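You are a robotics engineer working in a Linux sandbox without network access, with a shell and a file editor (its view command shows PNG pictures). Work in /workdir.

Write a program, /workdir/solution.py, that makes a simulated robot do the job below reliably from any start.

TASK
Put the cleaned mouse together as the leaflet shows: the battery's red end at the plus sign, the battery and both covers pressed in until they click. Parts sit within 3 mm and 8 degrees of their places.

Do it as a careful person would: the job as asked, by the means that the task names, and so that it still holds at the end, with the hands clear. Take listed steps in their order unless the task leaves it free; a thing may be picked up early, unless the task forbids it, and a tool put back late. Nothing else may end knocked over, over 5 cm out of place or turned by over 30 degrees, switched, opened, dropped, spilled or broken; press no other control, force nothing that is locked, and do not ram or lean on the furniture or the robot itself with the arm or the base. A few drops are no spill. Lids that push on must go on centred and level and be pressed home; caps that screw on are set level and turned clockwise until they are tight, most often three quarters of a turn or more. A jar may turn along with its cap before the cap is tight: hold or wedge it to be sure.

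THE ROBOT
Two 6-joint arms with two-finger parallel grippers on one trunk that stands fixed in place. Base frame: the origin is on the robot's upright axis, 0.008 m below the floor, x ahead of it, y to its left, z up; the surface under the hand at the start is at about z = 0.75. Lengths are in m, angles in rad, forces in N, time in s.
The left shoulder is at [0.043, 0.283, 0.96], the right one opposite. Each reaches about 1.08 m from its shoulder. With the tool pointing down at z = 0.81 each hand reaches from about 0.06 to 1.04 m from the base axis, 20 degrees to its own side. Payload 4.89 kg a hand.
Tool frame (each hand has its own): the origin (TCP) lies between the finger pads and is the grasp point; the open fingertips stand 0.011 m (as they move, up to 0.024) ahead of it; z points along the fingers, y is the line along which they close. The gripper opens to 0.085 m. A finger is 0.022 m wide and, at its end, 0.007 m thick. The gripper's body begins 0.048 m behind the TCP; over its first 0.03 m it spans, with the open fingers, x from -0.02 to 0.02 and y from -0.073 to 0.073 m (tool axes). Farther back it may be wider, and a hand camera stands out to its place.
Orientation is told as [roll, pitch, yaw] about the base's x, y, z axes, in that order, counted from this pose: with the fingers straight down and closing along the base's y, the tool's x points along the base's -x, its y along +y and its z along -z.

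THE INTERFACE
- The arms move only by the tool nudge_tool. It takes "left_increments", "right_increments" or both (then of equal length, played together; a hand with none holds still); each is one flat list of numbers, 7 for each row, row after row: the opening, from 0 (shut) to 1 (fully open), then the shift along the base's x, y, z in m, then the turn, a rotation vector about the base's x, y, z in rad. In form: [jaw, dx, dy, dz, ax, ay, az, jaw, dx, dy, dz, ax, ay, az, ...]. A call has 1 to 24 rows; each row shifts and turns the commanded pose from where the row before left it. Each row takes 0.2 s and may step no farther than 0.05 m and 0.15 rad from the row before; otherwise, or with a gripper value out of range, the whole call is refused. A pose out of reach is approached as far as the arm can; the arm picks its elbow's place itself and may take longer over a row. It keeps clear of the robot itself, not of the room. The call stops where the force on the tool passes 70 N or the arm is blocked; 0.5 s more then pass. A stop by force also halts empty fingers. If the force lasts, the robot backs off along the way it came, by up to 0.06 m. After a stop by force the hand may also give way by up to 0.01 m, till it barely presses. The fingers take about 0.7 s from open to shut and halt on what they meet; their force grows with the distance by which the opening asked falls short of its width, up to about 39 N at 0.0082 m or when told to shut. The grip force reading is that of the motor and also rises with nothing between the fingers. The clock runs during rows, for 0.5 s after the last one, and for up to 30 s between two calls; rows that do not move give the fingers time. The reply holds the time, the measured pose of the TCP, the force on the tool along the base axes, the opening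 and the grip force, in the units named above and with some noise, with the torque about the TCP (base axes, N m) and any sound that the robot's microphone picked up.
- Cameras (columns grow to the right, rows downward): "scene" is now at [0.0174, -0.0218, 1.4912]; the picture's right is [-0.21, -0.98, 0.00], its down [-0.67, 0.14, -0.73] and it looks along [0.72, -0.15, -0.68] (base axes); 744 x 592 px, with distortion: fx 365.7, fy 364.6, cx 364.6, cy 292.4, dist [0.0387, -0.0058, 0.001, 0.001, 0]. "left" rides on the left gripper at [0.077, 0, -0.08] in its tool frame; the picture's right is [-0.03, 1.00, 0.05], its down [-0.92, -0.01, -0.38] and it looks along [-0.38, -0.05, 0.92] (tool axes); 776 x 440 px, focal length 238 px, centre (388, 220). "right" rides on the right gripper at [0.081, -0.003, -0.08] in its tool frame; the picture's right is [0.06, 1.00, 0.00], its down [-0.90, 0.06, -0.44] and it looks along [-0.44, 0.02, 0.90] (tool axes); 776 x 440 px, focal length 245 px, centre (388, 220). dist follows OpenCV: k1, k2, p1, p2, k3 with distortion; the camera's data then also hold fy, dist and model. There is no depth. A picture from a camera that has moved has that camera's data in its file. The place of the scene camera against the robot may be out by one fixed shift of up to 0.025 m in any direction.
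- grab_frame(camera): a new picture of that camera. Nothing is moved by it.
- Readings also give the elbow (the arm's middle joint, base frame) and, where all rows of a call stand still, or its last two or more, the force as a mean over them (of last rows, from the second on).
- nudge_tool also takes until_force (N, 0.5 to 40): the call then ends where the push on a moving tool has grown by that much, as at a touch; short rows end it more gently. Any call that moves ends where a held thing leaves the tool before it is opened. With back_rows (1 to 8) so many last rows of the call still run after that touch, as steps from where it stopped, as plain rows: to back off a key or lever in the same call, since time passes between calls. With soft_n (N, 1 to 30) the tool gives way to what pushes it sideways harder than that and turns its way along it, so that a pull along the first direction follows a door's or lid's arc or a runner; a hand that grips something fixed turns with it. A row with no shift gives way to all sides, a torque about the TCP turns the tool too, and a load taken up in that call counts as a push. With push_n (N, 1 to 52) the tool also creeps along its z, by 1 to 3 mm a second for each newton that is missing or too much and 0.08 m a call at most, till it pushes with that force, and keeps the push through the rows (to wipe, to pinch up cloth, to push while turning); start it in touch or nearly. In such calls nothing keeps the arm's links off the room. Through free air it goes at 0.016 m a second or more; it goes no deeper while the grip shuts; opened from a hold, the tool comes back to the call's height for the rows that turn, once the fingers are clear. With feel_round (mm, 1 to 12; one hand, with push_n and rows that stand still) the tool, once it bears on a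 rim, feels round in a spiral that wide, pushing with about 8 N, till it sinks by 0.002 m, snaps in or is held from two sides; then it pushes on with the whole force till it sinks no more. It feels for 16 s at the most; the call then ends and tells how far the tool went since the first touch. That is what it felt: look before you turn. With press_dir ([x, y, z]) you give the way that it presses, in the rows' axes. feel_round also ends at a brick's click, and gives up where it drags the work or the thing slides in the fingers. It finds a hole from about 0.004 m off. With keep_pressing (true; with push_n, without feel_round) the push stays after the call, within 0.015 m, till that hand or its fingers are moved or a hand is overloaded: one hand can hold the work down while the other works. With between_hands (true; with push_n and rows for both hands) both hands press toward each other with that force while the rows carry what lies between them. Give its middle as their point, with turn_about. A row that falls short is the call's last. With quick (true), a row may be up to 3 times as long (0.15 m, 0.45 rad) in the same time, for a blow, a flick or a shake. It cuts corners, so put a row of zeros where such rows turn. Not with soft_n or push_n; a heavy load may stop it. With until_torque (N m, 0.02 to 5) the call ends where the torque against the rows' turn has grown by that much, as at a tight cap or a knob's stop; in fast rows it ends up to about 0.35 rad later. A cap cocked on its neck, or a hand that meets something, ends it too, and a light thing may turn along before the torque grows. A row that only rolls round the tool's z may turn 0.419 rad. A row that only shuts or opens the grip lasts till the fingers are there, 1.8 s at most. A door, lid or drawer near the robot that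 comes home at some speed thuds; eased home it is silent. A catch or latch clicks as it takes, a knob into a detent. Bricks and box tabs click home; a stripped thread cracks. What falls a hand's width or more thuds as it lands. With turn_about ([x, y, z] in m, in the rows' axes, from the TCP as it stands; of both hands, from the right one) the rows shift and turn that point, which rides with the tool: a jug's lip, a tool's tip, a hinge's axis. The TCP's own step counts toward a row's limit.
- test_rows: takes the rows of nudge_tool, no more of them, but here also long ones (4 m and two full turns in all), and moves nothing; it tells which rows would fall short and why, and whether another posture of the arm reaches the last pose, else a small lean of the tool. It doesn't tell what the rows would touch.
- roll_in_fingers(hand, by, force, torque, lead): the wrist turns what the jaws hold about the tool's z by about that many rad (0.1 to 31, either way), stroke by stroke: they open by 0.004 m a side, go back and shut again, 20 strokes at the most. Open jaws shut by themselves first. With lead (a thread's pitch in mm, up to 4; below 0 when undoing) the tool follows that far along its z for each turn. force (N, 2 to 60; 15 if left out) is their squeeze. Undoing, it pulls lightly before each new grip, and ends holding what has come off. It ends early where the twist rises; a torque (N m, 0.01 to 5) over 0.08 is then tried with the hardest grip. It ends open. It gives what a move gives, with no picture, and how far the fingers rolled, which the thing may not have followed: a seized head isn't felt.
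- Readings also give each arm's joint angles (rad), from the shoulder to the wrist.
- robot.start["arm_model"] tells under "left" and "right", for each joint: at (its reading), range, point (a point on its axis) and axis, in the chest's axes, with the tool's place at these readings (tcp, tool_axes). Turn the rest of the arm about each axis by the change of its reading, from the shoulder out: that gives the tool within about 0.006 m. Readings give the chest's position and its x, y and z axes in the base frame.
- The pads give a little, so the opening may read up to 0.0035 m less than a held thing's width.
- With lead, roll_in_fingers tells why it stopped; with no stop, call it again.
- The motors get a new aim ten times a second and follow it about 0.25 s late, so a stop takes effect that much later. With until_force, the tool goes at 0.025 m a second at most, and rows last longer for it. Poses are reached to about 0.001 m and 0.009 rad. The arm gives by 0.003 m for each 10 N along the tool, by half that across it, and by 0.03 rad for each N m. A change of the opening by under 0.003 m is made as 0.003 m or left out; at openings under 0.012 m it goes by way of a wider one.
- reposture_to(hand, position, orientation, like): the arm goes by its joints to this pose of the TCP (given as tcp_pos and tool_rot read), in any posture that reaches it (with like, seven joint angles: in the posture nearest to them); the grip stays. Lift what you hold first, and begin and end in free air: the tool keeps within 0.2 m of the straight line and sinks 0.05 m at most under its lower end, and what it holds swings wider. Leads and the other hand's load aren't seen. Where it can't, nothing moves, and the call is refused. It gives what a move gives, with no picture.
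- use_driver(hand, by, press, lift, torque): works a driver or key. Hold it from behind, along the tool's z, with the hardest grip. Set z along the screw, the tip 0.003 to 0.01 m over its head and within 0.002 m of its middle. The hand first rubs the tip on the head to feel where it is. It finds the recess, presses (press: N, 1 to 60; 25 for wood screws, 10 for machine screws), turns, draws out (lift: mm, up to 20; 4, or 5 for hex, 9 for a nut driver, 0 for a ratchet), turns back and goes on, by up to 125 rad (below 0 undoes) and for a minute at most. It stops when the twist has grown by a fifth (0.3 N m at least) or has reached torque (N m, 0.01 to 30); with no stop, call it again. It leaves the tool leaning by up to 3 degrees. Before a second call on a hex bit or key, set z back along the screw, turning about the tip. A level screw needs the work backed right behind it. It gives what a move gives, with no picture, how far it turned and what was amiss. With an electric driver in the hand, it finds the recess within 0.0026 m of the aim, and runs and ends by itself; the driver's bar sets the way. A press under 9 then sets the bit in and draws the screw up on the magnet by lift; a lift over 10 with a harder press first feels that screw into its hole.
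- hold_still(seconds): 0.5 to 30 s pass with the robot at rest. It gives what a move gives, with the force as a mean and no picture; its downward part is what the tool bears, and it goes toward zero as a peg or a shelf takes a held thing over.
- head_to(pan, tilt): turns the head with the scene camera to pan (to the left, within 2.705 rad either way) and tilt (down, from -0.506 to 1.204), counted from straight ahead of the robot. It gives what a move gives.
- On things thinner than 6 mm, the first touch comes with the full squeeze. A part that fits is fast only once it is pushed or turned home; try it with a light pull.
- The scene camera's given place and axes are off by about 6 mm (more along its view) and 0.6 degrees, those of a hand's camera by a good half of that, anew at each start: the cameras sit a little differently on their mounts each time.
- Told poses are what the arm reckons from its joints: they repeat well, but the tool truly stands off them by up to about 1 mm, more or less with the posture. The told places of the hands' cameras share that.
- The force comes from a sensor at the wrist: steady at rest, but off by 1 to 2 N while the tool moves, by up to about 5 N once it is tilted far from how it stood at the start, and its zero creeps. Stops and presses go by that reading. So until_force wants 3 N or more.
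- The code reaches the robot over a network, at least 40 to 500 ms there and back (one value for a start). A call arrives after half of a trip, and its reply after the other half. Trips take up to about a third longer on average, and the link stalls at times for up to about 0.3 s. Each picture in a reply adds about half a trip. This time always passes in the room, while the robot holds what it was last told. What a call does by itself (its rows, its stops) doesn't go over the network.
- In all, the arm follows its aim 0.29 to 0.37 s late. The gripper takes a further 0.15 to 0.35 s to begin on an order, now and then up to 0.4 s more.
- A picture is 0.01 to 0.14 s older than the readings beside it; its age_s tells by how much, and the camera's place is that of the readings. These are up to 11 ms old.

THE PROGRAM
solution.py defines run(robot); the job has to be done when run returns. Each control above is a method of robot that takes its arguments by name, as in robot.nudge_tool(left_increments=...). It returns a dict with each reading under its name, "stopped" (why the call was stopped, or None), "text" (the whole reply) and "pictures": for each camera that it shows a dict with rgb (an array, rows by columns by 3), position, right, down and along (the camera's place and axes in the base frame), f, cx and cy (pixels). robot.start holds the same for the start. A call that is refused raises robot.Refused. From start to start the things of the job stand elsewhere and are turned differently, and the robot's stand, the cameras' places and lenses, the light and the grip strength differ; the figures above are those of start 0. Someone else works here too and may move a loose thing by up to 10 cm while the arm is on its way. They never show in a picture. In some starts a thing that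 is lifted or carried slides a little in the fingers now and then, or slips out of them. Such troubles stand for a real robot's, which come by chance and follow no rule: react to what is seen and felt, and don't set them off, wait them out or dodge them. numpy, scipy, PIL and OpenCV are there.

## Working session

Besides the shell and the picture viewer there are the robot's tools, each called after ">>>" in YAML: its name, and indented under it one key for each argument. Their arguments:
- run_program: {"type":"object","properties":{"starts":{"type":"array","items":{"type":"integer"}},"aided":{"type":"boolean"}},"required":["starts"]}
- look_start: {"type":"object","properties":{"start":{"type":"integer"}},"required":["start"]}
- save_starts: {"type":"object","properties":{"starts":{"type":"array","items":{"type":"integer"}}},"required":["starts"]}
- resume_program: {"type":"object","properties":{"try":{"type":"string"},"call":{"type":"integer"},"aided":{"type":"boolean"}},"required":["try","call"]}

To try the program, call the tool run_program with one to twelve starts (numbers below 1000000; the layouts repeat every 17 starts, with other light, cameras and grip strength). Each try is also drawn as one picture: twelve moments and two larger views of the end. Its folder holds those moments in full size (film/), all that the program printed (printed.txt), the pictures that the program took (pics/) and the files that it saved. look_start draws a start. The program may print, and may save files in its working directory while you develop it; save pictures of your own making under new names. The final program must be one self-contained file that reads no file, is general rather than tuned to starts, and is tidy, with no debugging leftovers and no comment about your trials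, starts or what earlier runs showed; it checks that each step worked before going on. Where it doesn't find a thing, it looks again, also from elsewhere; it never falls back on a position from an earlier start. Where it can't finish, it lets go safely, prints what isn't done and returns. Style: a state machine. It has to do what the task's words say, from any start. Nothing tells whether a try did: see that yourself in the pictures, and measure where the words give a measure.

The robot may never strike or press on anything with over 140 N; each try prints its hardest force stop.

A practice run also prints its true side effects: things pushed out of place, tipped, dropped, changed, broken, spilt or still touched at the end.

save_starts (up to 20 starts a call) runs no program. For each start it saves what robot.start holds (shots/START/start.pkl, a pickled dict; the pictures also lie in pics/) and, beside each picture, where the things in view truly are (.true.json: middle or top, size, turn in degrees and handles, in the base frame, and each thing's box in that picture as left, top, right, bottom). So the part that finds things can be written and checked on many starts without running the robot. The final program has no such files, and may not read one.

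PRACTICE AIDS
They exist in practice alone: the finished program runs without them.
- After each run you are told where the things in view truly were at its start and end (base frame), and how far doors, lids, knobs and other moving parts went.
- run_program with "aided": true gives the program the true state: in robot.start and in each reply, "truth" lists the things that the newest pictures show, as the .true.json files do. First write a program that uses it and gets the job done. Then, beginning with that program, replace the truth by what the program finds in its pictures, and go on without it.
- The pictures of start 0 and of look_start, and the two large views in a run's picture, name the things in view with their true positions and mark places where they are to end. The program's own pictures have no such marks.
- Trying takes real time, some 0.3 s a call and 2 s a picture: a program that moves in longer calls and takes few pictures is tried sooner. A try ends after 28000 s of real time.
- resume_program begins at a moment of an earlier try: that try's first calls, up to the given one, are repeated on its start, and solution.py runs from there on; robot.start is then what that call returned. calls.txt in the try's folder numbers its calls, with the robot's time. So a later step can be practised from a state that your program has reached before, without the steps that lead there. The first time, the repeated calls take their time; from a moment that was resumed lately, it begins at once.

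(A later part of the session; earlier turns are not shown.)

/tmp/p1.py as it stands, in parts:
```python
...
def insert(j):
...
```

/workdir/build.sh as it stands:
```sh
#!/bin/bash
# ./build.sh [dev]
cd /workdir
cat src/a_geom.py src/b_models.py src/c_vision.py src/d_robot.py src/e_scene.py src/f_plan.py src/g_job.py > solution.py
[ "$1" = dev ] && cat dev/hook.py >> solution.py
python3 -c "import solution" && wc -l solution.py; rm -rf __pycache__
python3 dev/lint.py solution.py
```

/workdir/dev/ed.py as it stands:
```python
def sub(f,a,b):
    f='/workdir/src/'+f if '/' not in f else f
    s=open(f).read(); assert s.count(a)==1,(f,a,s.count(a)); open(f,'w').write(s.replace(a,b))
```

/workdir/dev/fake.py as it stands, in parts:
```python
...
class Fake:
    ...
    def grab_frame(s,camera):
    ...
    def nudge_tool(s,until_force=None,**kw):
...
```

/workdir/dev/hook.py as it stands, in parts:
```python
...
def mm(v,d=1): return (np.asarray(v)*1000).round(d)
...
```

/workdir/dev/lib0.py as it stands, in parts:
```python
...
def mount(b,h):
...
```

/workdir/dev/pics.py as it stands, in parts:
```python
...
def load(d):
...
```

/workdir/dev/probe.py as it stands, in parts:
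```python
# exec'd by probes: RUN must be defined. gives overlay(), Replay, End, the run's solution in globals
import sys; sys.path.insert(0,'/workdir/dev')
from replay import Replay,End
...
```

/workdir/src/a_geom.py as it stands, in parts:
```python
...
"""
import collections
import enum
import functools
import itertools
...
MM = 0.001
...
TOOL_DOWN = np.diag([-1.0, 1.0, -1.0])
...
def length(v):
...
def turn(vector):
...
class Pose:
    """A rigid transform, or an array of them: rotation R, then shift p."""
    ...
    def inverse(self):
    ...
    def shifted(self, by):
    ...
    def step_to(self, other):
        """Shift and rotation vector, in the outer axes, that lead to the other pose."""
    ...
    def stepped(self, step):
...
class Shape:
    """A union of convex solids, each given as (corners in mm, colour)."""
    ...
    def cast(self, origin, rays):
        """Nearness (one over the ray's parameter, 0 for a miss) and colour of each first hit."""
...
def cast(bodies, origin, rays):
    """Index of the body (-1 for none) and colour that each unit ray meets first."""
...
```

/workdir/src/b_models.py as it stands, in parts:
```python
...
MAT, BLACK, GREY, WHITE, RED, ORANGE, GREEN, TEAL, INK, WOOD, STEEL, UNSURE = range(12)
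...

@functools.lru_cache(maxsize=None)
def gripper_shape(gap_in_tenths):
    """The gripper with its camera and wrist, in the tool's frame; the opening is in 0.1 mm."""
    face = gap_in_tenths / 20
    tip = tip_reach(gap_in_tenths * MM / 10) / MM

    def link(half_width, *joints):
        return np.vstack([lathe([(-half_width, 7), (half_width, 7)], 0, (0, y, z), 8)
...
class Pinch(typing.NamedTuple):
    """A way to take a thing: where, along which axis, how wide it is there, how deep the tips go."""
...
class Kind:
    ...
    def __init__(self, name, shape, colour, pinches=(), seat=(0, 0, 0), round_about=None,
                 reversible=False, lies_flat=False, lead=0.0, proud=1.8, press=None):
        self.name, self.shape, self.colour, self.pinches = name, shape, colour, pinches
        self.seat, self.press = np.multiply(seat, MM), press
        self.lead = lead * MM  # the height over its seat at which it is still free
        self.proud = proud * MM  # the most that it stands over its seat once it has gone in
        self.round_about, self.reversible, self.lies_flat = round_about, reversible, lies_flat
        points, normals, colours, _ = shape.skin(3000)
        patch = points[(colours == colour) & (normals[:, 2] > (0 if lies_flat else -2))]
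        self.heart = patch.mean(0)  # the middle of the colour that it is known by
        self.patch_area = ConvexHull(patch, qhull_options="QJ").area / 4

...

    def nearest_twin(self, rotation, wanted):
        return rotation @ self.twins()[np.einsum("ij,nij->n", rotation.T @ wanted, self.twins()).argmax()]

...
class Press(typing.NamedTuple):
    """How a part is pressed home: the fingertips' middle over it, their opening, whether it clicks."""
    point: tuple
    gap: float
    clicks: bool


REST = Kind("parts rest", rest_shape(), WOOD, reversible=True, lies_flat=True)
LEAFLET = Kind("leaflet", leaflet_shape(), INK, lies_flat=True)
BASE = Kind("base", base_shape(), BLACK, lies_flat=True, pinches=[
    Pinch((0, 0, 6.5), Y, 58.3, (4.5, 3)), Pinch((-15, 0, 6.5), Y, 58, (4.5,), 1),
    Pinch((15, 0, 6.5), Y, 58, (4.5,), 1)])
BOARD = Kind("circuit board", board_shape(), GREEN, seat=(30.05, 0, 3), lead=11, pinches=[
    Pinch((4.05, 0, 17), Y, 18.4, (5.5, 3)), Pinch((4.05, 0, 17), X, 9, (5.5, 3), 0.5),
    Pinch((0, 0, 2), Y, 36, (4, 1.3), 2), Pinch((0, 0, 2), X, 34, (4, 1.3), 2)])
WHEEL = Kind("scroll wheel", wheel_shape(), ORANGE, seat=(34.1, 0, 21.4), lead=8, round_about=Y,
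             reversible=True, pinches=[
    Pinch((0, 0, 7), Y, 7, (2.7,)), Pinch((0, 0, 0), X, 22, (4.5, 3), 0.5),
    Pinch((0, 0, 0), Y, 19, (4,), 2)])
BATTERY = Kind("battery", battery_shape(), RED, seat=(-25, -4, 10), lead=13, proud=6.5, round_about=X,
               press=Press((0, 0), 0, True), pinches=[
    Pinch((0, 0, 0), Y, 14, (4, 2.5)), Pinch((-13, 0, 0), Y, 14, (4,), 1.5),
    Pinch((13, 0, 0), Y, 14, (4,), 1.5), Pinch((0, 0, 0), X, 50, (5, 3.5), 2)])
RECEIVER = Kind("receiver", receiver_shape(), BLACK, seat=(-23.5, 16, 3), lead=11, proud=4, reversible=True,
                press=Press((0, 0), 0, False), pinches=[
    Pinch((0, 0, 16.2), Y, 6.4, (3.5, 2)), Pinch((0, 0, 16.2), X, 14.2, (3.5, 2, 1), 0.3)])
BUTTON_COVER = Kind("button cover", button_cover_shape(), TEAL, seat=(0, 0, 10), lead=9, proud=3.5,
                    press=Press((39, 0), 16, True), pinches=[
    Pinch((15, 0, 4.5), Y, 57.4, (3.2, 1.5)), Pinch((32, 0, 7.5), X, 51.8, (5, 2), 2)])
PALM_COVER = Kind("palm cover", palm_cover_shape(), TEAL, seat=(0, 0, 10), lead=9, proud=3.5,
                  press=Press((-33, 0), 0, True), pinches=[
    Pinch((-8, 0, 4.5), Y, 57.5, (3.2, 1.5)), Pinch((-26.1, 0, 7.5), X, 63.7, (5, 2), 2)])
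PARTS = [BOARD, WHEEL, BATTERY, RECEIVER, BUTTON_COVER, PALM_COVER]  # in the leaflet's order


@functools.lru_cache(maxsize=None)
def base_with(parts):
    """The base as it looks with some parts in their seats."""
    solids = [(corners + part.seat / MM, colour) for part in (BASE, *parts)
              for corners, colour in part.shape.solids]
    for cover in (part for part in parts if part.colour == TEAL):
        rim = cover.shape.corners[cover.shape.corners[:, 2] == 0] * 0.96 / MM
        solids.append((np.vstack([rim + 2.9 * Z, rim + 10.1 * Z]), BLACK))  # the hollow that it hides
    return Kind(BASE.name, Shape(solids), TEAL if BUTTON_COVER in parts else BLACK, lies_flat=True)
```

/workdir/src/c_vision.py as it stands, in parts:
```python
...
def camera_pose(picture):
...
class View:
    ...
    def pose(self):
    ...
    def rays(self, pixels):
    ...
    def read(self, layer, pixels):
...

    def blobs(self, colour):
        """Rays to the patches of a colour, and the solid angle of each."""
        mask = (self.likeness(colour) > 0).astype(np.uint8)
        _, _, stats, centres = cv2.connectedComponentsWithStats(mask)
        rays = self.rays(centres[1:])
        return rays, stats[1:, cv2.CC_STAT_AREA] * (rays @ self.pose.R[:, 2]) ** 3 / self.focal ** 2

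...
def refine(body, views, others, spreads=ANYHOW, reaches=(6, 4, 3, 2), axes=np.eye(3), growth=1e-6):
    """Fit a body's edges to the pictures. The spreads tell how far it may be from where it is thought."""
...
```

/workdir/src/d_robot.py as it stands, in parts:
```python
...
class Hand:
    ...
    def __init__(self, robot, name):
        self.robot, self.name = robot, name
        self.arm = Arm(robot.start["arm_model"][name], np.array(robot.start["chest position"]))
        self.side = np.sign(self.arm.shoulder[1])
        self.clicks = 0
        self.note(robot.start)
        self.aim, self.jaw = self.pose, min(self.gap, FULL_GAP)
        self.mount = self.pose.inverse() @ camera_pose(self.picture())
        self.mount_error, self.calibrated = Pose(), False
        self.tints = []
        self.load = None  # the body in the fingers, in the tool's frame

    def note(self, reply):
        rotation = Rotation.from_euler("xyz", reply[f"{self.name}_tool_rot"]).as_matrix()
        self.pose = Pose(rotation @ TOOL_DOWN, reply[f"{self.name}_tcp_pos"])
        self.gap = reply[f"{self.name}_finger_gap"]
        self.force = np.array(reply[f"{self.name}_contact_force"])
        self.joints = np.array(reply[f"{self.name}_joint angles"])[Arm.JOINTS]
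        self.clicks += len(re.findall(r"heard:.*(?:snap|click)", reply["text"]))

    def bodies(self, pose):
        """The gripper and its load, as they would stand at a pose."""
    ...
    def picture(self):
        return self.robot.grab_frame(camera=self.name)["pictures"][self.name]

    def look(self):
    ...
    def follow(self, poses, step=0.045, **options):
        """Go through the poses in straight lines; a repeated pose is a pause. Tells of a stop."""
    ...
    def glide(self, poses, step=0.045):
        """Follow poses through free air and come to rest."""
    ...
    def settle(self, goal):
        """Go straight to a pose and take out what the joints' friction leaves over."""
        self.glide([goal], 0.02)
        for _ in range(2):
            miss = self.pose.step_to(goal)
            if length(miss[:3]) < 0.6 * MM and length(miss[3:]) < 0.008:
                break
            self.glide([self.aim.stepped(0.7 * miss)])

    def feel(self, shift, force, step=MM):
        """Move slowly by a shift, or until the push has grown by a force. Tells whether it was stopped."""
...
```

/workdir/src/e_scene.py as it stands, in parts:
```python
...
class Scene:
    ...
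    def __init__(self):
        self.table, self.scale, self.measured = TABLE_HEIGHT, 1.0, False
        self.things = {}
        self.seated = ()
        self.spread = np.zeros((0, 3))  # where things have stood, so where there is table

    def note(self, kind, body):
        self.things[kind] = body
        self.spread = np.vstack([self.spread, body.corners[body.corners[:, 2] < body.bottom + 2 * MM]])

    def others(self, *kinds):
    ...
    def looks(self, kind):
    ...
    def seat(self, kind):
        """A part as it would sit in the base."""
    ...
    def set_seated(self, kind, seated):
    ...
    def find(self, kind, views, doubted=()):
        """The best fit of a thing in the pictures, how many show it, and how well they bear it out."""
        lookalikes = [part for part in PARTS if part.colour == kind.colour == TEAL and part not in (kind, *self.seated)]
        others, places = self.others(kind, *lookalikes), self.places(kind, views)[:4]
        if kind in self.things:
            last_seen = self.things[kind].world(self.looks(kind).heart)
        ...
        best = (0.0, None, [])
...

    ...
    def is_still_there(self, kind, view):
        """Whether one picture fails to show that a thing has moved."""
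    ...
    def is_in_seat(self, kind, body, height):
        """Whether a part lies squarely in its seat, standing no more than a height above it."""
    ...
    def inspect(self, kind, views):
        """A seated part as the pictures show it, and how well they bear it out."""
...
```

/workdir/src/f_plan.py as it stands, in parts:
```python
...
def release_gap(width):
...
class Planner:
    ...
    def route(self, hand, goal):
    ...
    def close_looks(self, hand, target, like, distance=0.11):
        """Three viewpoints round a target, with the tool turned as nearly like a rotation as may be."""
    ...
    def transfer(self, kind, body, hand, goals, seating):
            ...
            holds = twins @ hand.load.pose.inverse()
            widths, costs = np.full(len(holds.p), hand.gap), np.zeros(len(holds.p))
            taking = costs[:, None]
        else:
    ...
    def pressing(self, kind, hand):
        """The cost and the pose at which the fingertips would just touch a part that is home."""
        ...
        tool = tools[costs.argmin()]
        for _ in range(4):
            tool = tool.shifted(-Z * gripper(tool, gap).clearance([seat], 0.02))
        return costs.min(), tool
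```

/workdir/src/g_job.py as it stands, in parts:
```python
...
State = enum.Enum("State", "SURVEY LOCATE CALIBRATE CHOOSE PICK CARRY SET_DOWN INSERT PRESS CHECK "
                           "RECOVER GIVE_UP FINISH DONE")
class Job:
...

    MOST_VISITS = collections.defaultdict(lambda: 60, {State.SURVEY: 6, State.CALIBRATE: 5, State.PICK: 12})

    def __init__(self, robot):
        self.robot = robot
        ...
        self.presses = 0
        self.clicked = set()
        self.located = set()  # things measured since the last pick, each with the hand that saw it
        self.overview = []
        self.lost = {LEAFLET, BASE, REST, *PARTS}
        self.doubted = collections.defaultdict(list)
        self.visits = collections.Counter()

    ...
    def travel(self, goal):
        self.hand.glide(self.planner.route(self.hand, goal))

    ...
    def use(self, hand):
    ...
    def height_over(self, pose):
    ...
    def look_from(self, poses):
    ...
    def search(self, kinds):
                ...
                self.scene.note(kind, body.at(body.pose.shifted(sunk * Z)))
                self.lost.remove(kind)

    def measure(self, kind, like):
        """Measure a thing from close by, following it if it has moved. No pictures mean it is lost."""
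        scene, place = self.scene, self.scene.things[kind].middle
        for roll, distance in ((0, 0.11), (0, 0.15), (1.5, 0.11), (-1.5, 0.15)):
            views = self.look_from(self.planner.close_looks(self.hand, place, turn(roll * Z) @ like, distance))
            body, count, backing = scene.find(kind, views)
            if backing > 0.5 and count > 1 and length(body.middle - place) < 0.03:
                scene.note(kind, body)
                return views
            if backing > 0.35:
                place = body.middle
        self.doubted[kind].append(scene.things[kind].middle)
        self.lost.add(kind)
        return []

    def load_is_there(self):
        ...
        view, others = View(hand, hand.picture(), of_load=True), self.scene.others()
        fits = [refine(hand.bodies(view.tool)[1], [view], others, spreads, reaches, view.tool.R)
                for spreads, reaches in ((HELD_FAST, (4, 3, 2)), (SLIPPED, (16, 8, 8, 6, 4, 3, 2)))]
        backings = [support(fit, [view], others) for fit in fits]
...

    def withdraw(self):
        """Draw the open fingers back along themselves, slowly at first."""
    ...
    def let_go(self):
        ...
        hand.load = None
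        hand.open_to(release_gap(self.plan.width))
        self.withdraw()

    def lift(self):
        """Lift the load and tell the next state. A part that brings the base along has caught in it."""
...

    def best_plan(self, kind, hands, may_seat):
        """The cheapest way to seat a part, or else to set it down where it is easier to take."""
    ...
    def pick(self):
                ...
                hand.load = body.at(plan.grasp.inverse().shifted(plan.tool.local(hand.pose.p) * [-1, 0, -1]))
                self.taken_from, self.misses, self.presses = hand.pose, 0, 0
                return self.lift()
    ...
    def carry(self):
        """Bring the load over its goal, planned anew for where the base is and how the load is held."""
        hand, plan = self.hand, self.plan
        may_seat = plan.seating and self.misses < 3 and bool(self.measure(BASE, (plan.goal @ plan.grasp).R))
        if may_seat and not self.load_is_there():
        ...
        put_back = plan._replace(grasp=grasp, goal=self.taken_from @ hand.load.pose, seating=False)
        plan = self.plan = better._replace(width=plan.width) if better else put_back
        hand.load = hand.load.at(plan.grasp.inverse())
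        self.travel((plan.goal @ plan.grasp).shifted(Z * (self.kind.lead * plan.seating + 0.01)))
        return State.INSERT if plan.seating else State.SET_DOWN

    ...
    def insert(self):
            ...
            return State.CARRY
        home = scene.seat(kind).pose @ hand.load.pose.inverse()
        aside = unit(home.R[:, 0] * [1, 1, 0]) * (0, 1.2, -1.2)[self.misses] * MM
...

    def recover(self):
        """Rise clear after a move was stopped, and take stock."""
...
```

View /workdir/view/a.png

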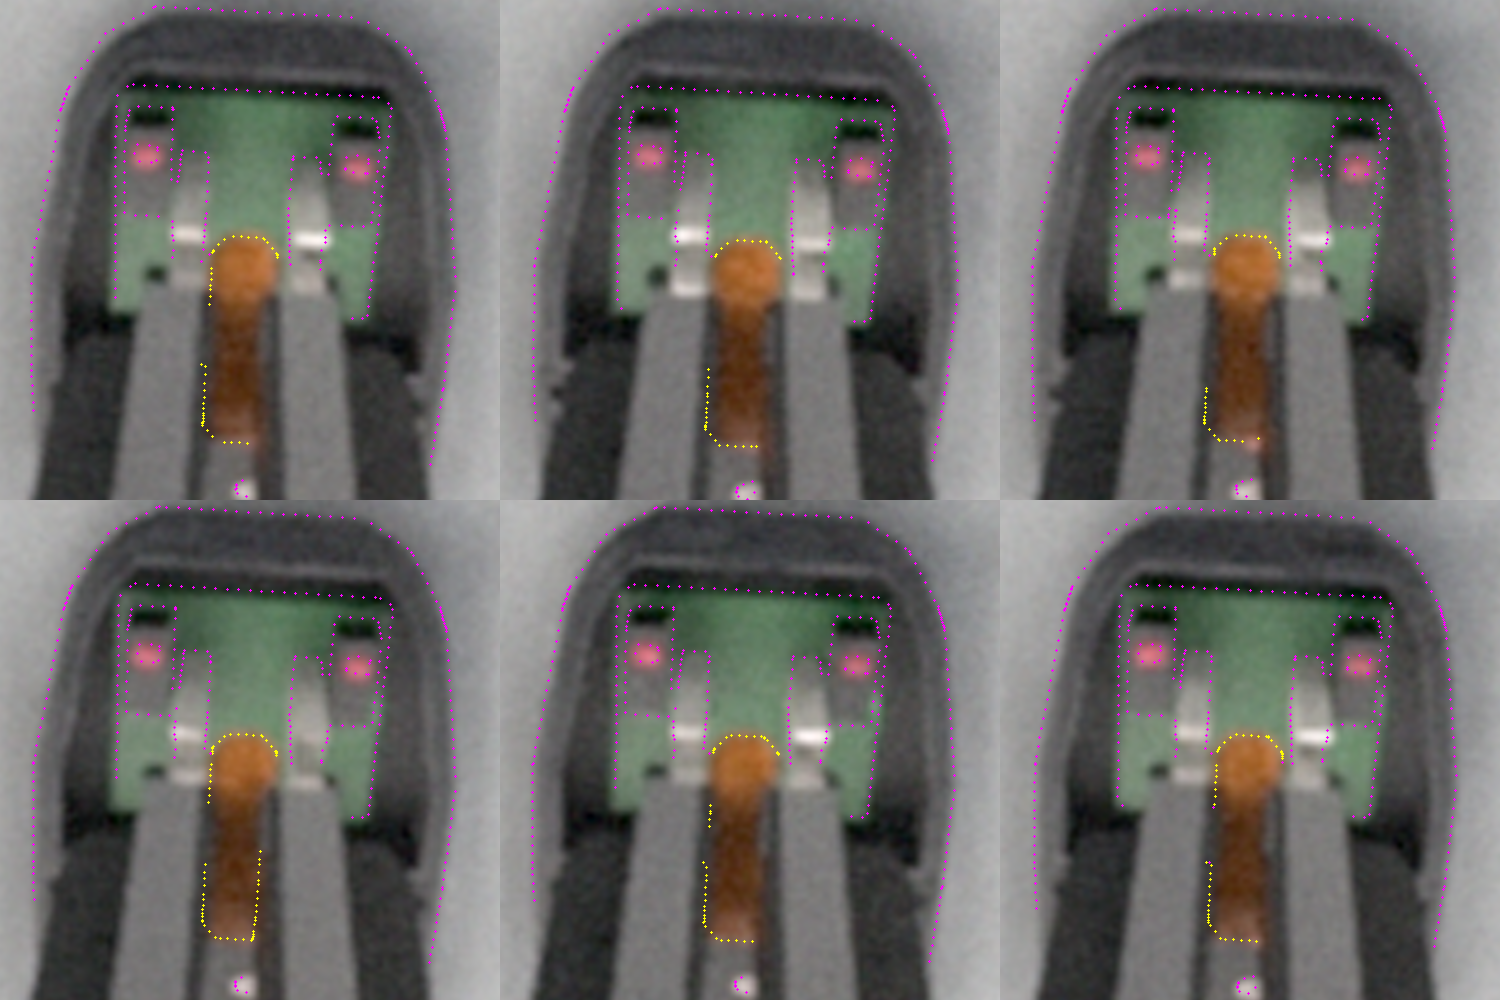

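```bash
cd /workdir && for n in 0 1 2 3 4 5 6 7; do echo "=== $n $(grep -m1 mount runs/012_start$n/printed.txt | cut -c1-90)"; grep -B1 -A3 "^INSERT scroll" runs/012_start$n/printed.txt | grep -E "load|height|#.* F |plan" | sed -e 's/stopped in.*//' -e 's/plan scroll wheel.*SEAT//' -e 's/goal.*//' -e 's/open.*tilt/tilt/' -e 's/load sup.*\] gap/gap/' -e 's/yaw.*//' -e 's/#.* F /F /' | tr -s ' ' | paste -s -d' ' | sed 's/ w /\n w /g' ; done; grep -i -A12 "wheel" runs/009_start0/printed.txt | head -40 | cut -c1-150
```

```text
=== 0     mount [ 0.4  0.7  6.8 -2.7  0.4  4.1] scale 0.9452 table 0.7496 err [-0.3 -0.1 -0.5] y

 w 5.6 tilt 0/0 tip [-0.1 0.7 3.6]   gap 5.6 err [-0.1 0.6 0. ]   F [0.2 0.8 0.5] gap 5.6   height 3.9 
 w 5.6 tilt 0/0 tip [-0.1 0.7 3.8]   gap 5.6 err [-0.1 1. 0.6]   F [-0.1 0.9 0.3] gap 5.6   height 3.5 
 w 5.6 tilt 0/0 tip [-0.1 0.6 3.8]   gap 5.6 err [0.1 0.7 0.3]   F [-0.1 0.3 0.6] gap 5.6   height 3.3 
 w 5.6 tilt 0/0 tip [0.6 0.7 4. ]   gap 5.6 err [-0.1 0.9 0.2]   F [0.4 0.6 0.5] gap 5.6   height 3.7 
 w 5.6 tilt 0/1 tip [0.6 0.9 4. ]   gap 5.6 err [-0.1 0.9 0.4]   F [0.1 0.8 0.7] gap 5.6   height 3.6 
 w 5.6 tilt 0/0 tip [0.6 0.9 4. ]   gap 5.6 err [0.2 1.1 0.6]   F [0.6 0.4 1.1] gap 5.6   height 3.5 
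 w 5.6 tilt 0/0 tip [-0.9 0.2 4.1]   gap 5.6 err [ 0.4 0.9 -0.2]   F [0. 1. 1.1] gap 5.6   height 3.3 
 w 5.6 tilt 0/0 tip [-0.9 0.3 4.1]   gap 5.6 err [ 0.4 0.6 -0.5]   F [0.7 0.6 1. ] gap 5.6   height 3.1 
 w 5.6 tilt 0/0 tip [-0.9 0.4 4.3]   gap 5.6 err [0.8 0.3 0.1]   F [0.4 0.8 0.8] gap 5.6   height 3.4 
 w 5.6 tilt 0/0 tip [0.4 0.6 3.6]   gap 5.6 err [ 0.5 0.8 -0.2]   F [0.8 1. 1. ] gap 5.6   height 3.7 
 w 5.6 tilt 0/0 tip [0.5 0.9 3.6]   gap 5.6 err [ 0.4 1.3 -0.1]   F [0.4 0.7 0.9] gap 5.6   height 3.4 
 w 5.6 tilt 0/0 tip [0.5 0.9 3.6]   gap 5.6 err [ 0.3 1.1 -0.2]   F [-0.2 1. 1. ] gap 5.6   height 3.3 
 w 5.6 tilt 0/0 tip [-0.6 0.6 3.7]   gap 5.6 err [-0.3 0.6 0.3]   F [0.2 1.3 1.2] gap 5.6   height 3.2 
 w 5.6 tilt 0/0 tip [-0.6 0.7 3.8]   gap 5.6 err [-0.5 1. -0.4]   F [0.2 1. 1. ] gap 5.6   height 3.5 
 w 5.6 tilt 0/0 tip [-0.6 0.7 3.8]   gap 5.6 err [0.1 1.1 0.3]   F [0.3 0.9 1. ] gap 5.6   height 3.3 
 w 5.6 tilt 0/0 tip [1. 0.3 3.6]   gap 5.6 err [0.1 0.1 0.6]   F [0.1 1.3 0.9] gap 5.6   height 3.6 
 w 5.6 tilt 0/0 tip [1. 0.5 3.7]   gap 5.6 err [ 0.1 0.9 -0.3]   F [0.3 0.9 1.6] gap 5.6   height 3.6 
 w 5.6 tilt 0/0 tip [1. 0.6 3.7]   gap 5.6 err [0.1 1.1 0.4]   F [0.5 0.8 0.9] gap 5.6   height 4.0 
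 w 5.6 tilt 0/0 tip [0.8 0.4 4.2]   gap 5.6 err [-0.2 0.9 0.1]   F [0.6 1.1 1. ] gap 5.6   height 0.1
=== 1     mount [ 0.6 -1.8 -2.3  7.1  2.1  2.6] scale 1.0064 table 0.7343 err [-0.  -0.3 -0.4] y

 w 22.0 tilt 0/37 tip [-0.2 -2.9 -3.5]   gap 22.0 err [-0.4 0.2 0.2]   F [ 0.2 1.3 -1.4] gap 22.0   height 0.6
=== 2     mount [-1.7 -1.4  1.7  1.3 -5.1 -1.1] scale 1.0090 table 0.7458 err [-0.3  0.1  1.2] y

 w 6.1 tilt 0/0 tip [0.5 0.1 4.7]   gap 6.1 err [-0.2 0.4 0.1]   F [0. 0.1 1. ] gap 6.1   height -0.6
=== 3     mount [ 2.9 -2.  -5.1 -1.8  2.6  1.1] scale 1.0697 table 0.7375 err [ 0.4 -0.4  0.3] y

 w 23.7 tilt 0/37 tip [-0.3 -3.1 -3.7]   gap 23.7 err [0.7 0.5 0.4]   F [1.3 0.3 2.3] gap 23.7   height -0.1
=== 4     mount [ 3.1  1.2  5.5  3.4  0.3 -4.2] scale 1.0644 table 0.7334 err [-0.3  1.  -0.9] y

 w 6.5 tilt 0/0 tip [-0.1 -0.1 5.8]   gap 6.5 err [-1. 0.3 -1.5]   F [0.6 0.2 1.2] gap 6.5   height -1.1
=== 5     mount [ 3.5  1.7  1.1  2.4 -5.4 -1.9] scale 0.9284 table 0.7397 err [0.2 0.2 0.5] yaw 

 w 5.5 tilt 0/0 tip [0. 0.2 3.9]   gap 5.5 err [-0.2 -0.3 -0.2]   F [0.1 0.6 0.8] gap 5.5   height -0.3
=== 6     mount [ 2.5 -0.4 -2.9 -1.5  3.4 -1.7] scale 0.9950 table 0.7356 err [-0.4 -0.3 -0.1] y

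 w 6.0 tilt 0/0 tip [ 1. -0.1 4.3]   gap 6.0 err [-0.1 -0.5 -0.1]   F [-0.2 -0.4 0.6] gap 6.0   height 1.1
=== 7     mount [ 0.4 -0.3 -0.8 -4.1  2.6  0.2] scale 1.0818 table 0.7401 err [0.5 0.1 1. ] yaw 

 w 6.3 tilt 0/0 tip [-0. 0.2 5.4]   gap 6.3 err [ 0.8 -0.2 1.3]   F [ 0.1 -0.2 1.8] gap 6.3   height -0.1
    find scroll wheel [943. -44. 760.] tilt 0 n 4 sup 0.68 err [ 1.1 -0.5 -0.4] yaw -2 (true tilt 0) 0.5s
    find battery [796. -54. 756.] tilt 1 n 4 sup 0.66 err [ 0.3  0.  -0.8] yaw 0 (true tilt 0) 1.1s
    find receiver [761. -94. 759.] tilt 1 n 4 sup 0.85 err [ 0.1 -0.5 -1.1] yaw -0 (true tilt 0) 1.2s
    plan circuit board right cost 0.2 SEAT w 17.4 open 37.4 tilt 1/0 tip [ 3.8  0.  10.9] goal [ 787. -136.  753.] 0.1s
LOCATE circuit board right #44 t=81
    find circuit board [758.  25. 760.] tilt 0 n 3 sup 0.87 err [-0.2  0.1  0.4] yaw -0 (true tilt 0) 0.8s
    find base [580. 228. 756.] tilt 0 n 2 sup 0.20 err [-236.4  365.2   -1.1] yaw -92 (true tilt 0) 1.0s
    find scroll wheel none 0.1s
    find receiver [942. 428. 775.] tilt 173 n 1 sup 0.00 err [181.1 522.3  15.2] yaw -50 (true tilt 0) 1.1s
CHOOSE circuit board right #52 t=112
    plan circuit board right cost 0.1 SEAT w 17.4 open 37.4 tilt 0/0 tip [ 3.8  0.  10.9] goal [ 787. -136.  753.] 0.0s
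PICK circuit board right #52 t=112
    load d [-0.2  0.7 -0.1 -0.   2.9 -1.5] gap 17.3 err [-0.3 -0.1  0.6] yaw -0 (true tilt 0)
LOCATE circuit board right #63 t=130
    find base [ 816. -137.  756.] tilt 0 n 3 sup 0.84 err [-0.4 -0.4 -0.6] yaw 0 (true tilt 0) 0.5s
CARRY circuit board right #70 t=141
    load d [-0.1 -0.1  0.1 -0.1  3.6 -1.2] gap 17.3 err [-0.5 -0.5  0.9] yaw -0 (true tilt 15)
    plan circuit board right cost 0.1 SEAT w 17.3 open 17.3 tilt 14/0 tip [ 4.2  0.5 11.1] goal [ 787. -136.  752.] 0.0s
INSERT circuit board right #72 t=144
    load d [ 0.   0.1  0.1 -0.1  0.  -1.6] gap 17.3 err [-0.4  0.2  1. ] yaw 0 (true tilt 1)
--
    plan scroll wheel right cost 1.1 SEAT w 6.6 open 26.6 tilt 19/0 tip [0.  0.  4.1] goal [ 783. -136.  770.] 0.2s
LOCATE scroll wheel right #88 t=166
    find scroll wheel none 1.2s
    find scroll wheel [864. -72. 759.] tilt 54 n 3 sup 0.94 err [-0.1 -0.7  0.7] yaw -84 (true tilt 106) 0.6s
    find scroll wheel [864. -72. 759.] tilt 54 n 3 sup 0.88 err [-0.1 -0.6  0.7] yaw 51 (true tilt 106) 0.6s
CHOOSE scroll wheel right #107 t=195
    plan scroll wheel right cost 5.1 SEAT w 20.8 open 40.8 tilt 46/7 tip [ 0.  -3.4 -4.7] goal [ 783. -136.  770.] 1.9s
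PICK scroll wheel right #107 t=195
    load d [-0.   0.4  0.3  0.  -0.9  0.3] gap 20.9 err [-0.  -0.7  0.3] yaw -58 (true tilt 107)
LOCATE scroll wheel right #119 t=220
    find base [ 816. -138.  761.] tilt 0 n 3 sup 0.83 err [-0.4 -0.5 -0.5] yaw 1 (true tilt 0) 1.0s
CARRY scroll wheel right #125 t=227
    load d [-0.  -0.   0.1  0.  -1.2  0.2] gap 20.9 err [0.1 0.3 0.6] yaw -15 (true tilt 118)
    plan scroll wheel right cost 0.9 SEAT w 20.9 open 20.9 tilt 0/8 tip [-0.4  3.6 -4.2] goal [ 783. -136.  770.] 0.0s
INSERT scroll wheel right #128 t=235
    load d [ 0.   0.1  0.1  0.  -0.1  0.1] gap 20.9 err [-0.1 -0.7  0.4] yaw -2 (true tilt 118)
      #131 [ 783.5 -142.7  797.5] F [-0.3  0.9  0.1] gap 20.9  | 
      #132 [ 784.1 -143.1  797.6] F [0.2 1.1 0.2] gap 20.9  | 
      #133 [ 784.  -143.1  797.5] F [0.1 1.2 0.2] gap 20.9  | 
```

```bash
cd /workdir && sed -n 104,111p runs/012_start0/calls.txt | cut -c1-150 && cat > solution.py <<'EOF'
import numpy as np
np.set_printoptions(suppress=True)
def run(robot):
    J=0.6/85
    def go(d,n=1,still=1,**k):
        r=robot.nudge_tool(right_increments=([J,*(np.array(d)/1000/n),0,0,0]*n+[J,0,0,0,0,0,0]*still),**k); return np.array(r['right_tcp_pos'])*1000,r
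    p0,r=go([0,0,0]); p=p0
    for dx,dy in [(0,0),(0,0.5),(0,1),(0,1.5),(0,2),(0,2.5),(0,0),(0,-0.5),(0,-1),(0,-1.5)]:
        for i in range(3):
            p,r=go((p0+[dx,dy,0]-p)*(1 if i==0 else 0.7))
        q,r=go([0,0,-11],11,until_force=4)
        print(dx,dy,(p-p0).round(1),(q-p0).round(1),r['right_contact_force'],r['right_finger_gap'])
        p,r=go([0,0,p0[2]-q[2]],3)
EOF
```

```text
104 209.4 s nudge_tool
105 209.5 s grab_frame
106 209.7 s grab_frame
107 210.9 s nudge_tool
108 213.4 s nudge_tool
109 215.1 s nudge_tool
110 215.2 s grab_frame
111 218.9 s nudge_tool
```

>>> resume_program:
  try: "012_start0"
  call: 107
  aided: true

```text
start 0: the program ran to its end; ended at 286 s after 51 calls; force stops 0; side effects: wm wheel is still touched; picture: runs/013_start0/film.png
truly, at the start (base frame, m): mouse base middle [0.816, -0.137, 0.757], turned 177.0 degrees; circuit board middle [0.758, 0.025, 0.76], turned -76.0 degrees; scroll wheel middle [0.942, -0.043, 0.76], turned -154.0 degrees; mouse receiver middle [0.761, -0.094, 0.76], turned -150.0 degrees; mouse battery middle [0.796, -0.054, 0.757], turned -36.0 degrees; button cover middle [0.856, -0.327, 0.763], turned -161.0 degrees; palm cover middle [0.675, -0.27, 0.763], turned 112.0 degrees; parts rest middle [0.814, 0.153, 0.757], turned -42.0 degrees
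truly, at the end (base frame, m): mouse base middle [0.815, -0.137, 0.757], turned 178.0 degrees; circuit board middle [0.786, -0.137, 0.763], turned 178.0 degrees; scroll wheel middle [0.782, -0.138, 0.777], turned 178.0 degrees; mouse receiver middle [0.761, -0.094, 0.76], turned -150.0 degrees; mouse battery middle [0.796, -0.054, 0.757], turned -36.0 degrees; button cover middle [0.856, -0.327, 0.763], turned -161.0 degrees; palm cover middle [0.675, -0.27, 0.763], turned 112.0 degrees; parts rest middle [0.814, 0.153, 0.757], turned -42.0 degrees; leaflet middle [1.127, -0.162, 0.873], turned -99.0 degrees
0 0 [0. 0. 0.] [ 0.5  0.  -3.9] [0.7, 1.1, 1.1] 0.0056
0 0.5 [ 0.2  0.3 -0.2] [ 0.7  0.3 -4.1] [0.3, 0.9, 0.8] 0.0056
0 1 [-0.3  1.3  0. ] [ 0.6  1.4 -6.8] [0.1, 0.7, 0.8] 0.0056
0 1.5 [0.2 1.4 0.3] [ 0.2  1.4 -6.8] [0.4, 0.4, 0.8] 0.0056
0 2 [ 0.2  1.7 -0.1] [ 0.8  1.6 -6.8] [0.1, 0.6, 1.2] 0.0056
0 2.5 [0.  2.8 0.4] [ 0.1  2.4 -3.8] [0.2, 0.3, 0.3] 0.0056
0 0 [ 0.  -0.1  0.6] [ 0.2 -0.2 -3.8] [-0.2, 0.5, 0.3] 0.0056
0 -0.5 [-1.1 -0.9  0.7] [-0.7 -0.9 -4. ] [0.1, 0.5, 0.2] 0.0056
0 -1 [-0.4 -0.8 -0.5] [-0.6 -0.6 -4.2] [0.1, 0.4, 0.3] 0.0056
0 -1.5 [ 0.6 -0.8 -0.2] [ 0.  -0.5 -3.9] [-0.2, 0.2, 0.7] 0.0056
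```

```bash
cd /workdir && export OMP_NUM_THREADS=1 && ./build.sh dev >/dev/null && cat > /tmp/p2.py <<'EOF'
import sys,pickle,json; sys.path.insert(0,'/workdir')
from solution import *
for n in range(8):
    st,L=pickle.load(open(f'/workdir/runs/012_start{n}/log.pkl','rb'))
    for h in ('left','right'):
        def P(r): return Pose(Rotation.from_euler('xyz',r[h+'_tool_rot']).as_matrix()@TOOL_DOWN,r[h+'_tcp_pos'])
        last=st; M=[]
        for nme,k,r in L:
            if nme=='grab_frame':
                if k['camera']==h: M.append(P(last).inverse()@camera_pose(r['pictures'][h]))
            else: last=r
        j=json.load(open(f'/workdir/runs/012_start{n}/pics/000_{h}.json')); M0=P(st).inverse()@camera_pose(j)
        D=np.array([(m@M[0].inverse()).p for m in M[1:]])
        print(n,h,len(D),'median',mm(np.median(D,0),2),'sd',mm(D.std(0),2),'startpic',mm((M0@M[0].inverse()).p,2))
EOF
python3 /tmp/p2.py; rm -rf __pycache__
```

```text
0 left 4 median [-0.19 -0.4  -0.07] sd [0.12 0.23 0.15] startpic [ 0.   -0.19  0.  ]
0 right 407 median [ 0.14 -0.67 -0.2 ] sd [0.18 0.18 0.17] startpic [ 0.16 -0.55 -0.24]
1 left 239 median [-0.37 -0.31  0.34] sd [0.2  0.18 0.17] startpic [-0.21 -0.21  0.09]
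1 right 47 median [-0.15 -0.45 -0.05] sd [0.16 0.19 0.18] startpic [-0.13 -0.34 -0.02]
2 left 4 median [-0.08  0.08  0.04] sd [0.08 0.29 0.1 ] startpic [0.23 0.06 0.23]
2 right 182 median [-0.17  0.17 -0.02] sd [0.21 0.23 0.2 ] startpic [-0.01 -0.01 -0.11]
3 left 102 median [-0.18 -0.09  0.07] sd [0.17 0.22 0.17] startpic [-0.11 -0.18 -0.21]
3 right 41 median [ 0.2  -0.14  0.19] sd [0.21 0.17 0.16] startpic [-0.01 -0.23 -0.11]
4 left 27 median [0.41 0.49 0.21] sd [0.13 0.15 0.11] startpic [0.24 0.37 0.14]
4 right 151 median [-0.33  0.38 -0.29] sd [0.18 0.2  0.17] startpic [-0.22  0.41 -0.01]
5 left 45 median [0.08 0.17 0.03] sd [0.19 0.16 0.17] startpic [-0.    0.05  0.1 ]
5 right 79 median [ 0.02 -0.28 -0.05] sd [0.16 0.18 0.16] startpic [ 0.01 -0.11  0.01]
6 left 107 median [-0.07  0.11  0.19] sd [0.17 0.17 0.17] startpic [-0.17 -0.02  0.13]
6 right 31 median [-0.12 -0.13 -0.28] sd [0.23 0.17 0.18] startpic [ 0.19 -0.24 -0.11]
7 left 53 median [-0.05 -0.05 -0.08] sd [0.13 0.14 0.17] startpic [-0.12 -0.01 -0.01]
7 right 162 median [ 0.18 -0.52  0.19] sd [0.18 0.17 0.15] startpic [ 0.1  -0.34 -0.  ]
```

```bash
cd /workdir && export OMP_NUM_THREADS=1 OPENBLAS_NUM_THREADS=1
cat > /tmp/e.py <<'EOF'
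import sys; sys.path.insert(0,'/workdir/dev')
from ed import sub
sub('a_geom.py','import collections\n','import collections\nimport copy\n')
# --- models
sub('b_models.py','''reversible=False, lies_flat=False, lead=0.0, proud=1.8, press=None):''','''reversible=False, lies_flat=False, lead=0.0, proud=1.8, stand_off=0.0, press=None):''')
sub('b_models.py','''        self.round_about, self.reversible''','''        self.stand_off = stand_off * MM  # how far behind its seat it comes down, to miss its neighbour
        self.round_about, self.reversible''')
sub('b_models.py','''    def nearest_twin(''','''    @functools.lru_cache(maxsize=None)
    def squeezed(self, axis, share):
        """The shape, brought down to a share of its size along one axis."""
        middle, stretch = self.shape.middle / MM, np.where(np.arange(3) == axis, share, 1)
        return Shape([(middle + (corners - middle) * stretch, colour) for corners, colour in self.shape.solids])

    def nearest_twin(''')
sub('b_models.py','''                  press=Press((-33, 0), 0, True), pinches=[
    Pinch((-8, 0, 4.5), Y, 57.5,''','''                  stand_off=4, press=Press((-33, 0), 0, True), pinches=[
    Pinch((-12, 0, 4.5), Y, 57.5,''')
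sub('b_models.py','''# in the leaflet's order
''','''# in the leaflet's order
COVERS = [BUTTON_COVER, PALM_COVER]
CLICKING = [BATTERY, *COVERS]
''')
s=open('/workdir/src/b_models.py').read()
s=s.replace(', True), pinches','), pinches').replace(', False), pinches','), pinches').replace("the fingertips' middle over it, their opening, whether it clicks.","the fingertips' middle over it, and their opening.").replace("    clicks: bool\n","")
s=s.replace("for cover in (part for part in parts if part.colour == TEAL):","covers = [part for part in parts if part in COVERS]\n    for cover in covers:").replace("TEAL if BUTTON_COVER in parts else BLACK","TEAL if covers else BLACK")
open('/workdir/src/b_models.py','w').write(s)
# --- vision
sub('c_vision.py','''    def blobs(self, colour):''','''    def without(self, colour, bodies):
        """The picture with a colour blanked out wherever known bodies account for it."""
        likeness, known = self.likeness(colour), np.zeros_like(self.free)
        rows, columns = np.nonzero(likeness > 0)
        expected = cast(bodies, self.pose.p, self.rays(np.c_[columns, rows]))[1]
        known[rows, columns] = np.isin(expected, (colour, UNSURE))
        known = ndimage.maximum_filter(known, 5 if self.hand.calibrated else 21)
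        view = copy.copy(self)
        view._likeness = {**self._likeness, colour: np.where(known, np.minimum(likeness, 0), likeness)}
        return view

    def blobs(self, colour):''')
# --- robot
sub('d_robot.py','''        self.clicks = 0
''','''        self.clicks = 0  # catches heard to take, less those heard to let go
''')
sub('d_robot.py','''        self.mount = self.pose.inverse() @ camera_pose(self.picture())
''','''        self.mount, self.mount_readings = self.pose.inverse() @ camera_pose(robot.start["pictures"][name]), 1
''')
sub('d_robot.py','''        self.clicks += len(re.findall(r"heard:.*(?:snap|click)", reply["text"]))
''','''        self.listen(reply)

    def listen(self, reply):
        sounds = " ".join(re.findall(r"heard:.*", reply["text"]))
        self.clicks += len(re.findall("snap|click", sounds)) - sounds.count("pop")
''')
sub('d_robot.py','''        return self.robot.grab_frame(camera=self.name)["pictures"][self.name]
''','''        """A new picture. Each one also adds to the mean of the camera's told place on the tool."""
        reply = self.robot.grab_frame(camera=self.name)
        self.listen(reply)
        picture = reply["pictures"][self.name]
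        change = self.mount.step_to(self.pose.inverse() @ camera_pose(picture))
        if length(change[:3]) < 1.5 * MM:
            self.mount_readings += 1
            self.mount = self.mount.stepped(change / self.mount_readings)
        return picture
''')
sub('d_robot.py','''        for _ in range(2):
            miss = self.pose.step_to(goal)
            if length(miss[:3]) < 0.6 * MM and''','''        for _ in range(4):
            miss = self.pose.step_to(goal)
            if length(miss[:3] * [1, 1, 0.3]) < 0.45 * MM and''')
# --- scene
sub('e_scene.py','''        self.things = {}
''','''        self.things = {}
        self.lost = {LEAFLET, BASE, REST, *PARTS}
''')
sub('e_scene.py','''        self.things[kind] = body
        self.spread =''','''        self.things[kind] = body
        self.lost.discard(kind)
        self.spread =''')
sub('e_scene.py','''        lookalikes = [part for part in PARTS if part.colour == kind.colour == TEAL and part not in (kind, *self.seated)]
''','''        views = [view.without(self.looks(kind).colour, self.others(kind, *self.lost)) for view in views]
        lookalikes = [part for part in COVERS if kind in COVERS and part not in (kind, *self.seated)]
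''')
# --- plan
sub('f_plan.py','''np.full(len(holds.p), hand.gap)''','''np.full(len(holds.p), hand.load_width)''')
sub('d_robot.py','''        self.load = None  # the body in the fingers, in the tool's frame
''','''        self.load, self.load_width = None, 0.0  # the body in the fingers, in the tool's frame
''')
# --- job
J='g_job.py'
sub(J,'''        self.clicked = set()
''','''        self.felt_home = False
''')
sub(J,'''        self.lost = {LEAFLET, BASE, REST, *PARTS}
''','')
sub(J,'''                self.lost.remove(kind)
''','')
s=open('/workdir/src/g_job.py').read().replace('self.lost','self.scene.lost'); open('/workdir/src/g_job.py','w').write(s)
sub(J,'''self.hand.glide(self.planner.route(self.hand, goal))''','''self.hand.glide(self.planner.route(self.hand, goal), 0.02 if self.hand.load else 0.045)''')
sub(J,'''        for roll, distance in ((0, 0.11), (0, 0.15), (1.5, 0.11), (-1.5, 0.15)):
            views = self.look_from(self.planner.close_looks(self.hand, place, turn(roll * Z) @ like, distance))
            body, count, backing = scene.find(kind, views)
            if backing > 0.5 and count > 1 and length(body.middle - place) < 0.03:
                scene.note(kind, body)
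                return views
            if backing > 0.35:
                place = body.middle
        self.doubted[kind].append(scene.things[kind].middle)
        self.scene.lost.add(kind)
''','''        for roll, farthest in ((0, 0.11), (0, 0.18), (1.5, 0.11), (-1.5, 0.15)):
            for distance in (farthest, 0.11):
                views = self.look_from(self.planner.close_looks(self.hand, place, turn(roll * Z) @ like, distance))
                body, count, backing = scene.find(kind, views)
                if backing < 0.35:
                    break
                if backing > 0.5 and count > 1 and length(body.middle - place) < 0.03:
                    scene.note(kind, body)
                    return views
                place = body.middle
        self.doubted[kind].append(scene.things[kind].middle)
        scene.lost |= set(COVERS if kind in COVERS else [kind]) - set(scene.seated)
''')
sub(J,'''        fits = [refine(hand.bodies(view.tool)[1], [view], others, spreads, reaches, view.tool.R)
''','''        guess = hand.bodies(view.tool)[1]
        if self.kind in COVERS:
            share = round(min((hand.gap - 0.4 * MM) / hand.load_width, 1), 3)
            guess.shape = self.kind.squeezed(abs(hand.load.pose.R[1]).argmax(), share)
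        fits = [refine(guess, [view], others, spreads, reaches, view.tool.R)
''')
sub(J,'''release_gap(self.plan.width)''','''release_gap(hand.load_width)''')
sub(J,'''                self.taken_from, self.misses''','''                hand.load_width = plan.width
                self.taken_from, self.misses''')
sub(J,'''self.misses < 3 and''','''self.misses < len(self.TRIES) and''')
sub(J,'''better._replace(width=plan.width) if better else put_back''','''better or put_back''')
sub(J,'''        self.travel((plan.goal @ plan.grasp).shifted(Z * (self.kind.lead * plan.seating + 0.01)))
''','''        way_in = (self.kind.lead * Z - self.kind.stand_off * plan.goal.R[:, 0]) * plan.seating
        self.travel((plan.goal @ plan.grasp).shifted(way_in + 0.01 * Z))
''')
sub(J,'''State.PICK: 12})
''','''State.PICK: 12})
    TRIES = np.array([(0, 0, 0), (0, 1, 0), (0, -1, 0), (-1.3, 0, 0), (1.3, 0, 0)]) * MM  # aims beside a seat
''')
s=open('/workdir/src/g_job.py').read()
a=s.index("        home = scene.seat(kind).pose @ hand.load.pose.inverse()"); b=s.index("    def recover(self):")
s=s[:a]+'''        seat = scene.seat(kind).pose
        home = seat @ Pose(p=self.TRIES[self.misses] - 0.1 * kind.stand_off * X) @ hand.load.pose.inverse()
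        hand.settle(home.shifted(Z * kind.lead))
        hand.feel(-Z * (kind.lead + 5 * MM), 5)
        if self.height_over(home) > kind.proud:
            self.misses += 1
            return self.lift()
        self.let_go()
        return State.PRESS if kind.press else State.CHECK

    def press(self):
        """Push the part home. If a click is still missing, the part before it may have sprung out."""
        kind = self.kind
        self.presses += 1
        self.felt_home = self.push(kind)
        if self.felt_home and kind in COVERS and not self.has_clicked(kind):
            self.push(CLICKING[CLICKING.index(kind) - 1])
        return State.CHECK

    def check(self):
        """See that the part is in its place, and that the earlier ones are still in theirs."""
        scene, kind = self.scene, self.kind
        scene.set_seated(kind, True)
        base_seen = self.review()
        in_place = base_seen and kind in scene.seated
        fast = self.has_clicked(kind) if kind in CLICKING else self.felt_home or not kind.press
        scene.set_seated(kind, in_place and fast)
        if in_place and not fast and self.presses < 3:
            return State.PRESS
        return State.CHOOSE

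'''+s[b:]
s=s.replace('''    def best_plan(self''','''    def clicks(self):
        return sum(hand.clicks for hand in self.hands)

    def has_clicked(self, kind):
        return self.clicks() > CLICKING.index(kind)

    def push(self, kind):
        """Bear on a part with the fingertips, harder and harder until it is home. Tells if it felt so."""
        options = [(*self.planner.pressing(kind, hand), hand) for hand in self.hands]
        _, home, hand = min(options, key=lambda option: option[0] + 2 * (option[2] is not self.hand))
        self.use(hand)
        hand.jaw = kind.press.gap * MM
        self.travel(home.shifted(Z * (kind.proud + 0.008)))
        if hand.calibrated and not self.scene.is_still_there(BASE, hand.look()):
            return False
        clicks, unloaded = self.clicks(), hand.force
        touched = hand.feel(-Z * (kind.proud + 0.013), 4)
        for _ in range(10 * touched):
            done = self.clicks() > clicks if kind in CLICKING else self.height_over(home) < 1.2 * MM
            if done or length(hand.force - unloaded) > 50:
                break
            hand.follow([hand.aim.shifted(-4 * MM * Z)] * 2, 2 * MM)
        felt_home = touched and self.height_over(home) < 2 * MM
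        if hand.follow([hand.pose], 0.006):
            hand.glide([hand.pose])
        self.withdraw()
        return felt_home

    def review(self):
        """Measure the base and strike off the parts that are not seen in their seats. Tells if it was found."""
        scene = self.scene
        self.located.clear()
        views = self.measure(BASE, self.hand.pose.R)
        hidden = [RECEIVER] + [BOARD, WHEEL] * (BUTTON_COVER in scene.seated) + [BATTERY] * (PALM_COVER in scene.seated)
        for part in (part for part in scene.seated if views and part not in hidden):
            body, backing = scene.inspect(part, views)
            if backing < 0.45 or not scene.is_in_seat(part, body, 2 * MM):
                scene.set_seated(part, False)
        return bool(views)

    def best_plan(self''')
open('/workdir/src/g_job.py','w').write(s)
EOF
python3 /tmp/e.py && ./build.sh dev
```

```text
1858 solution.py
```

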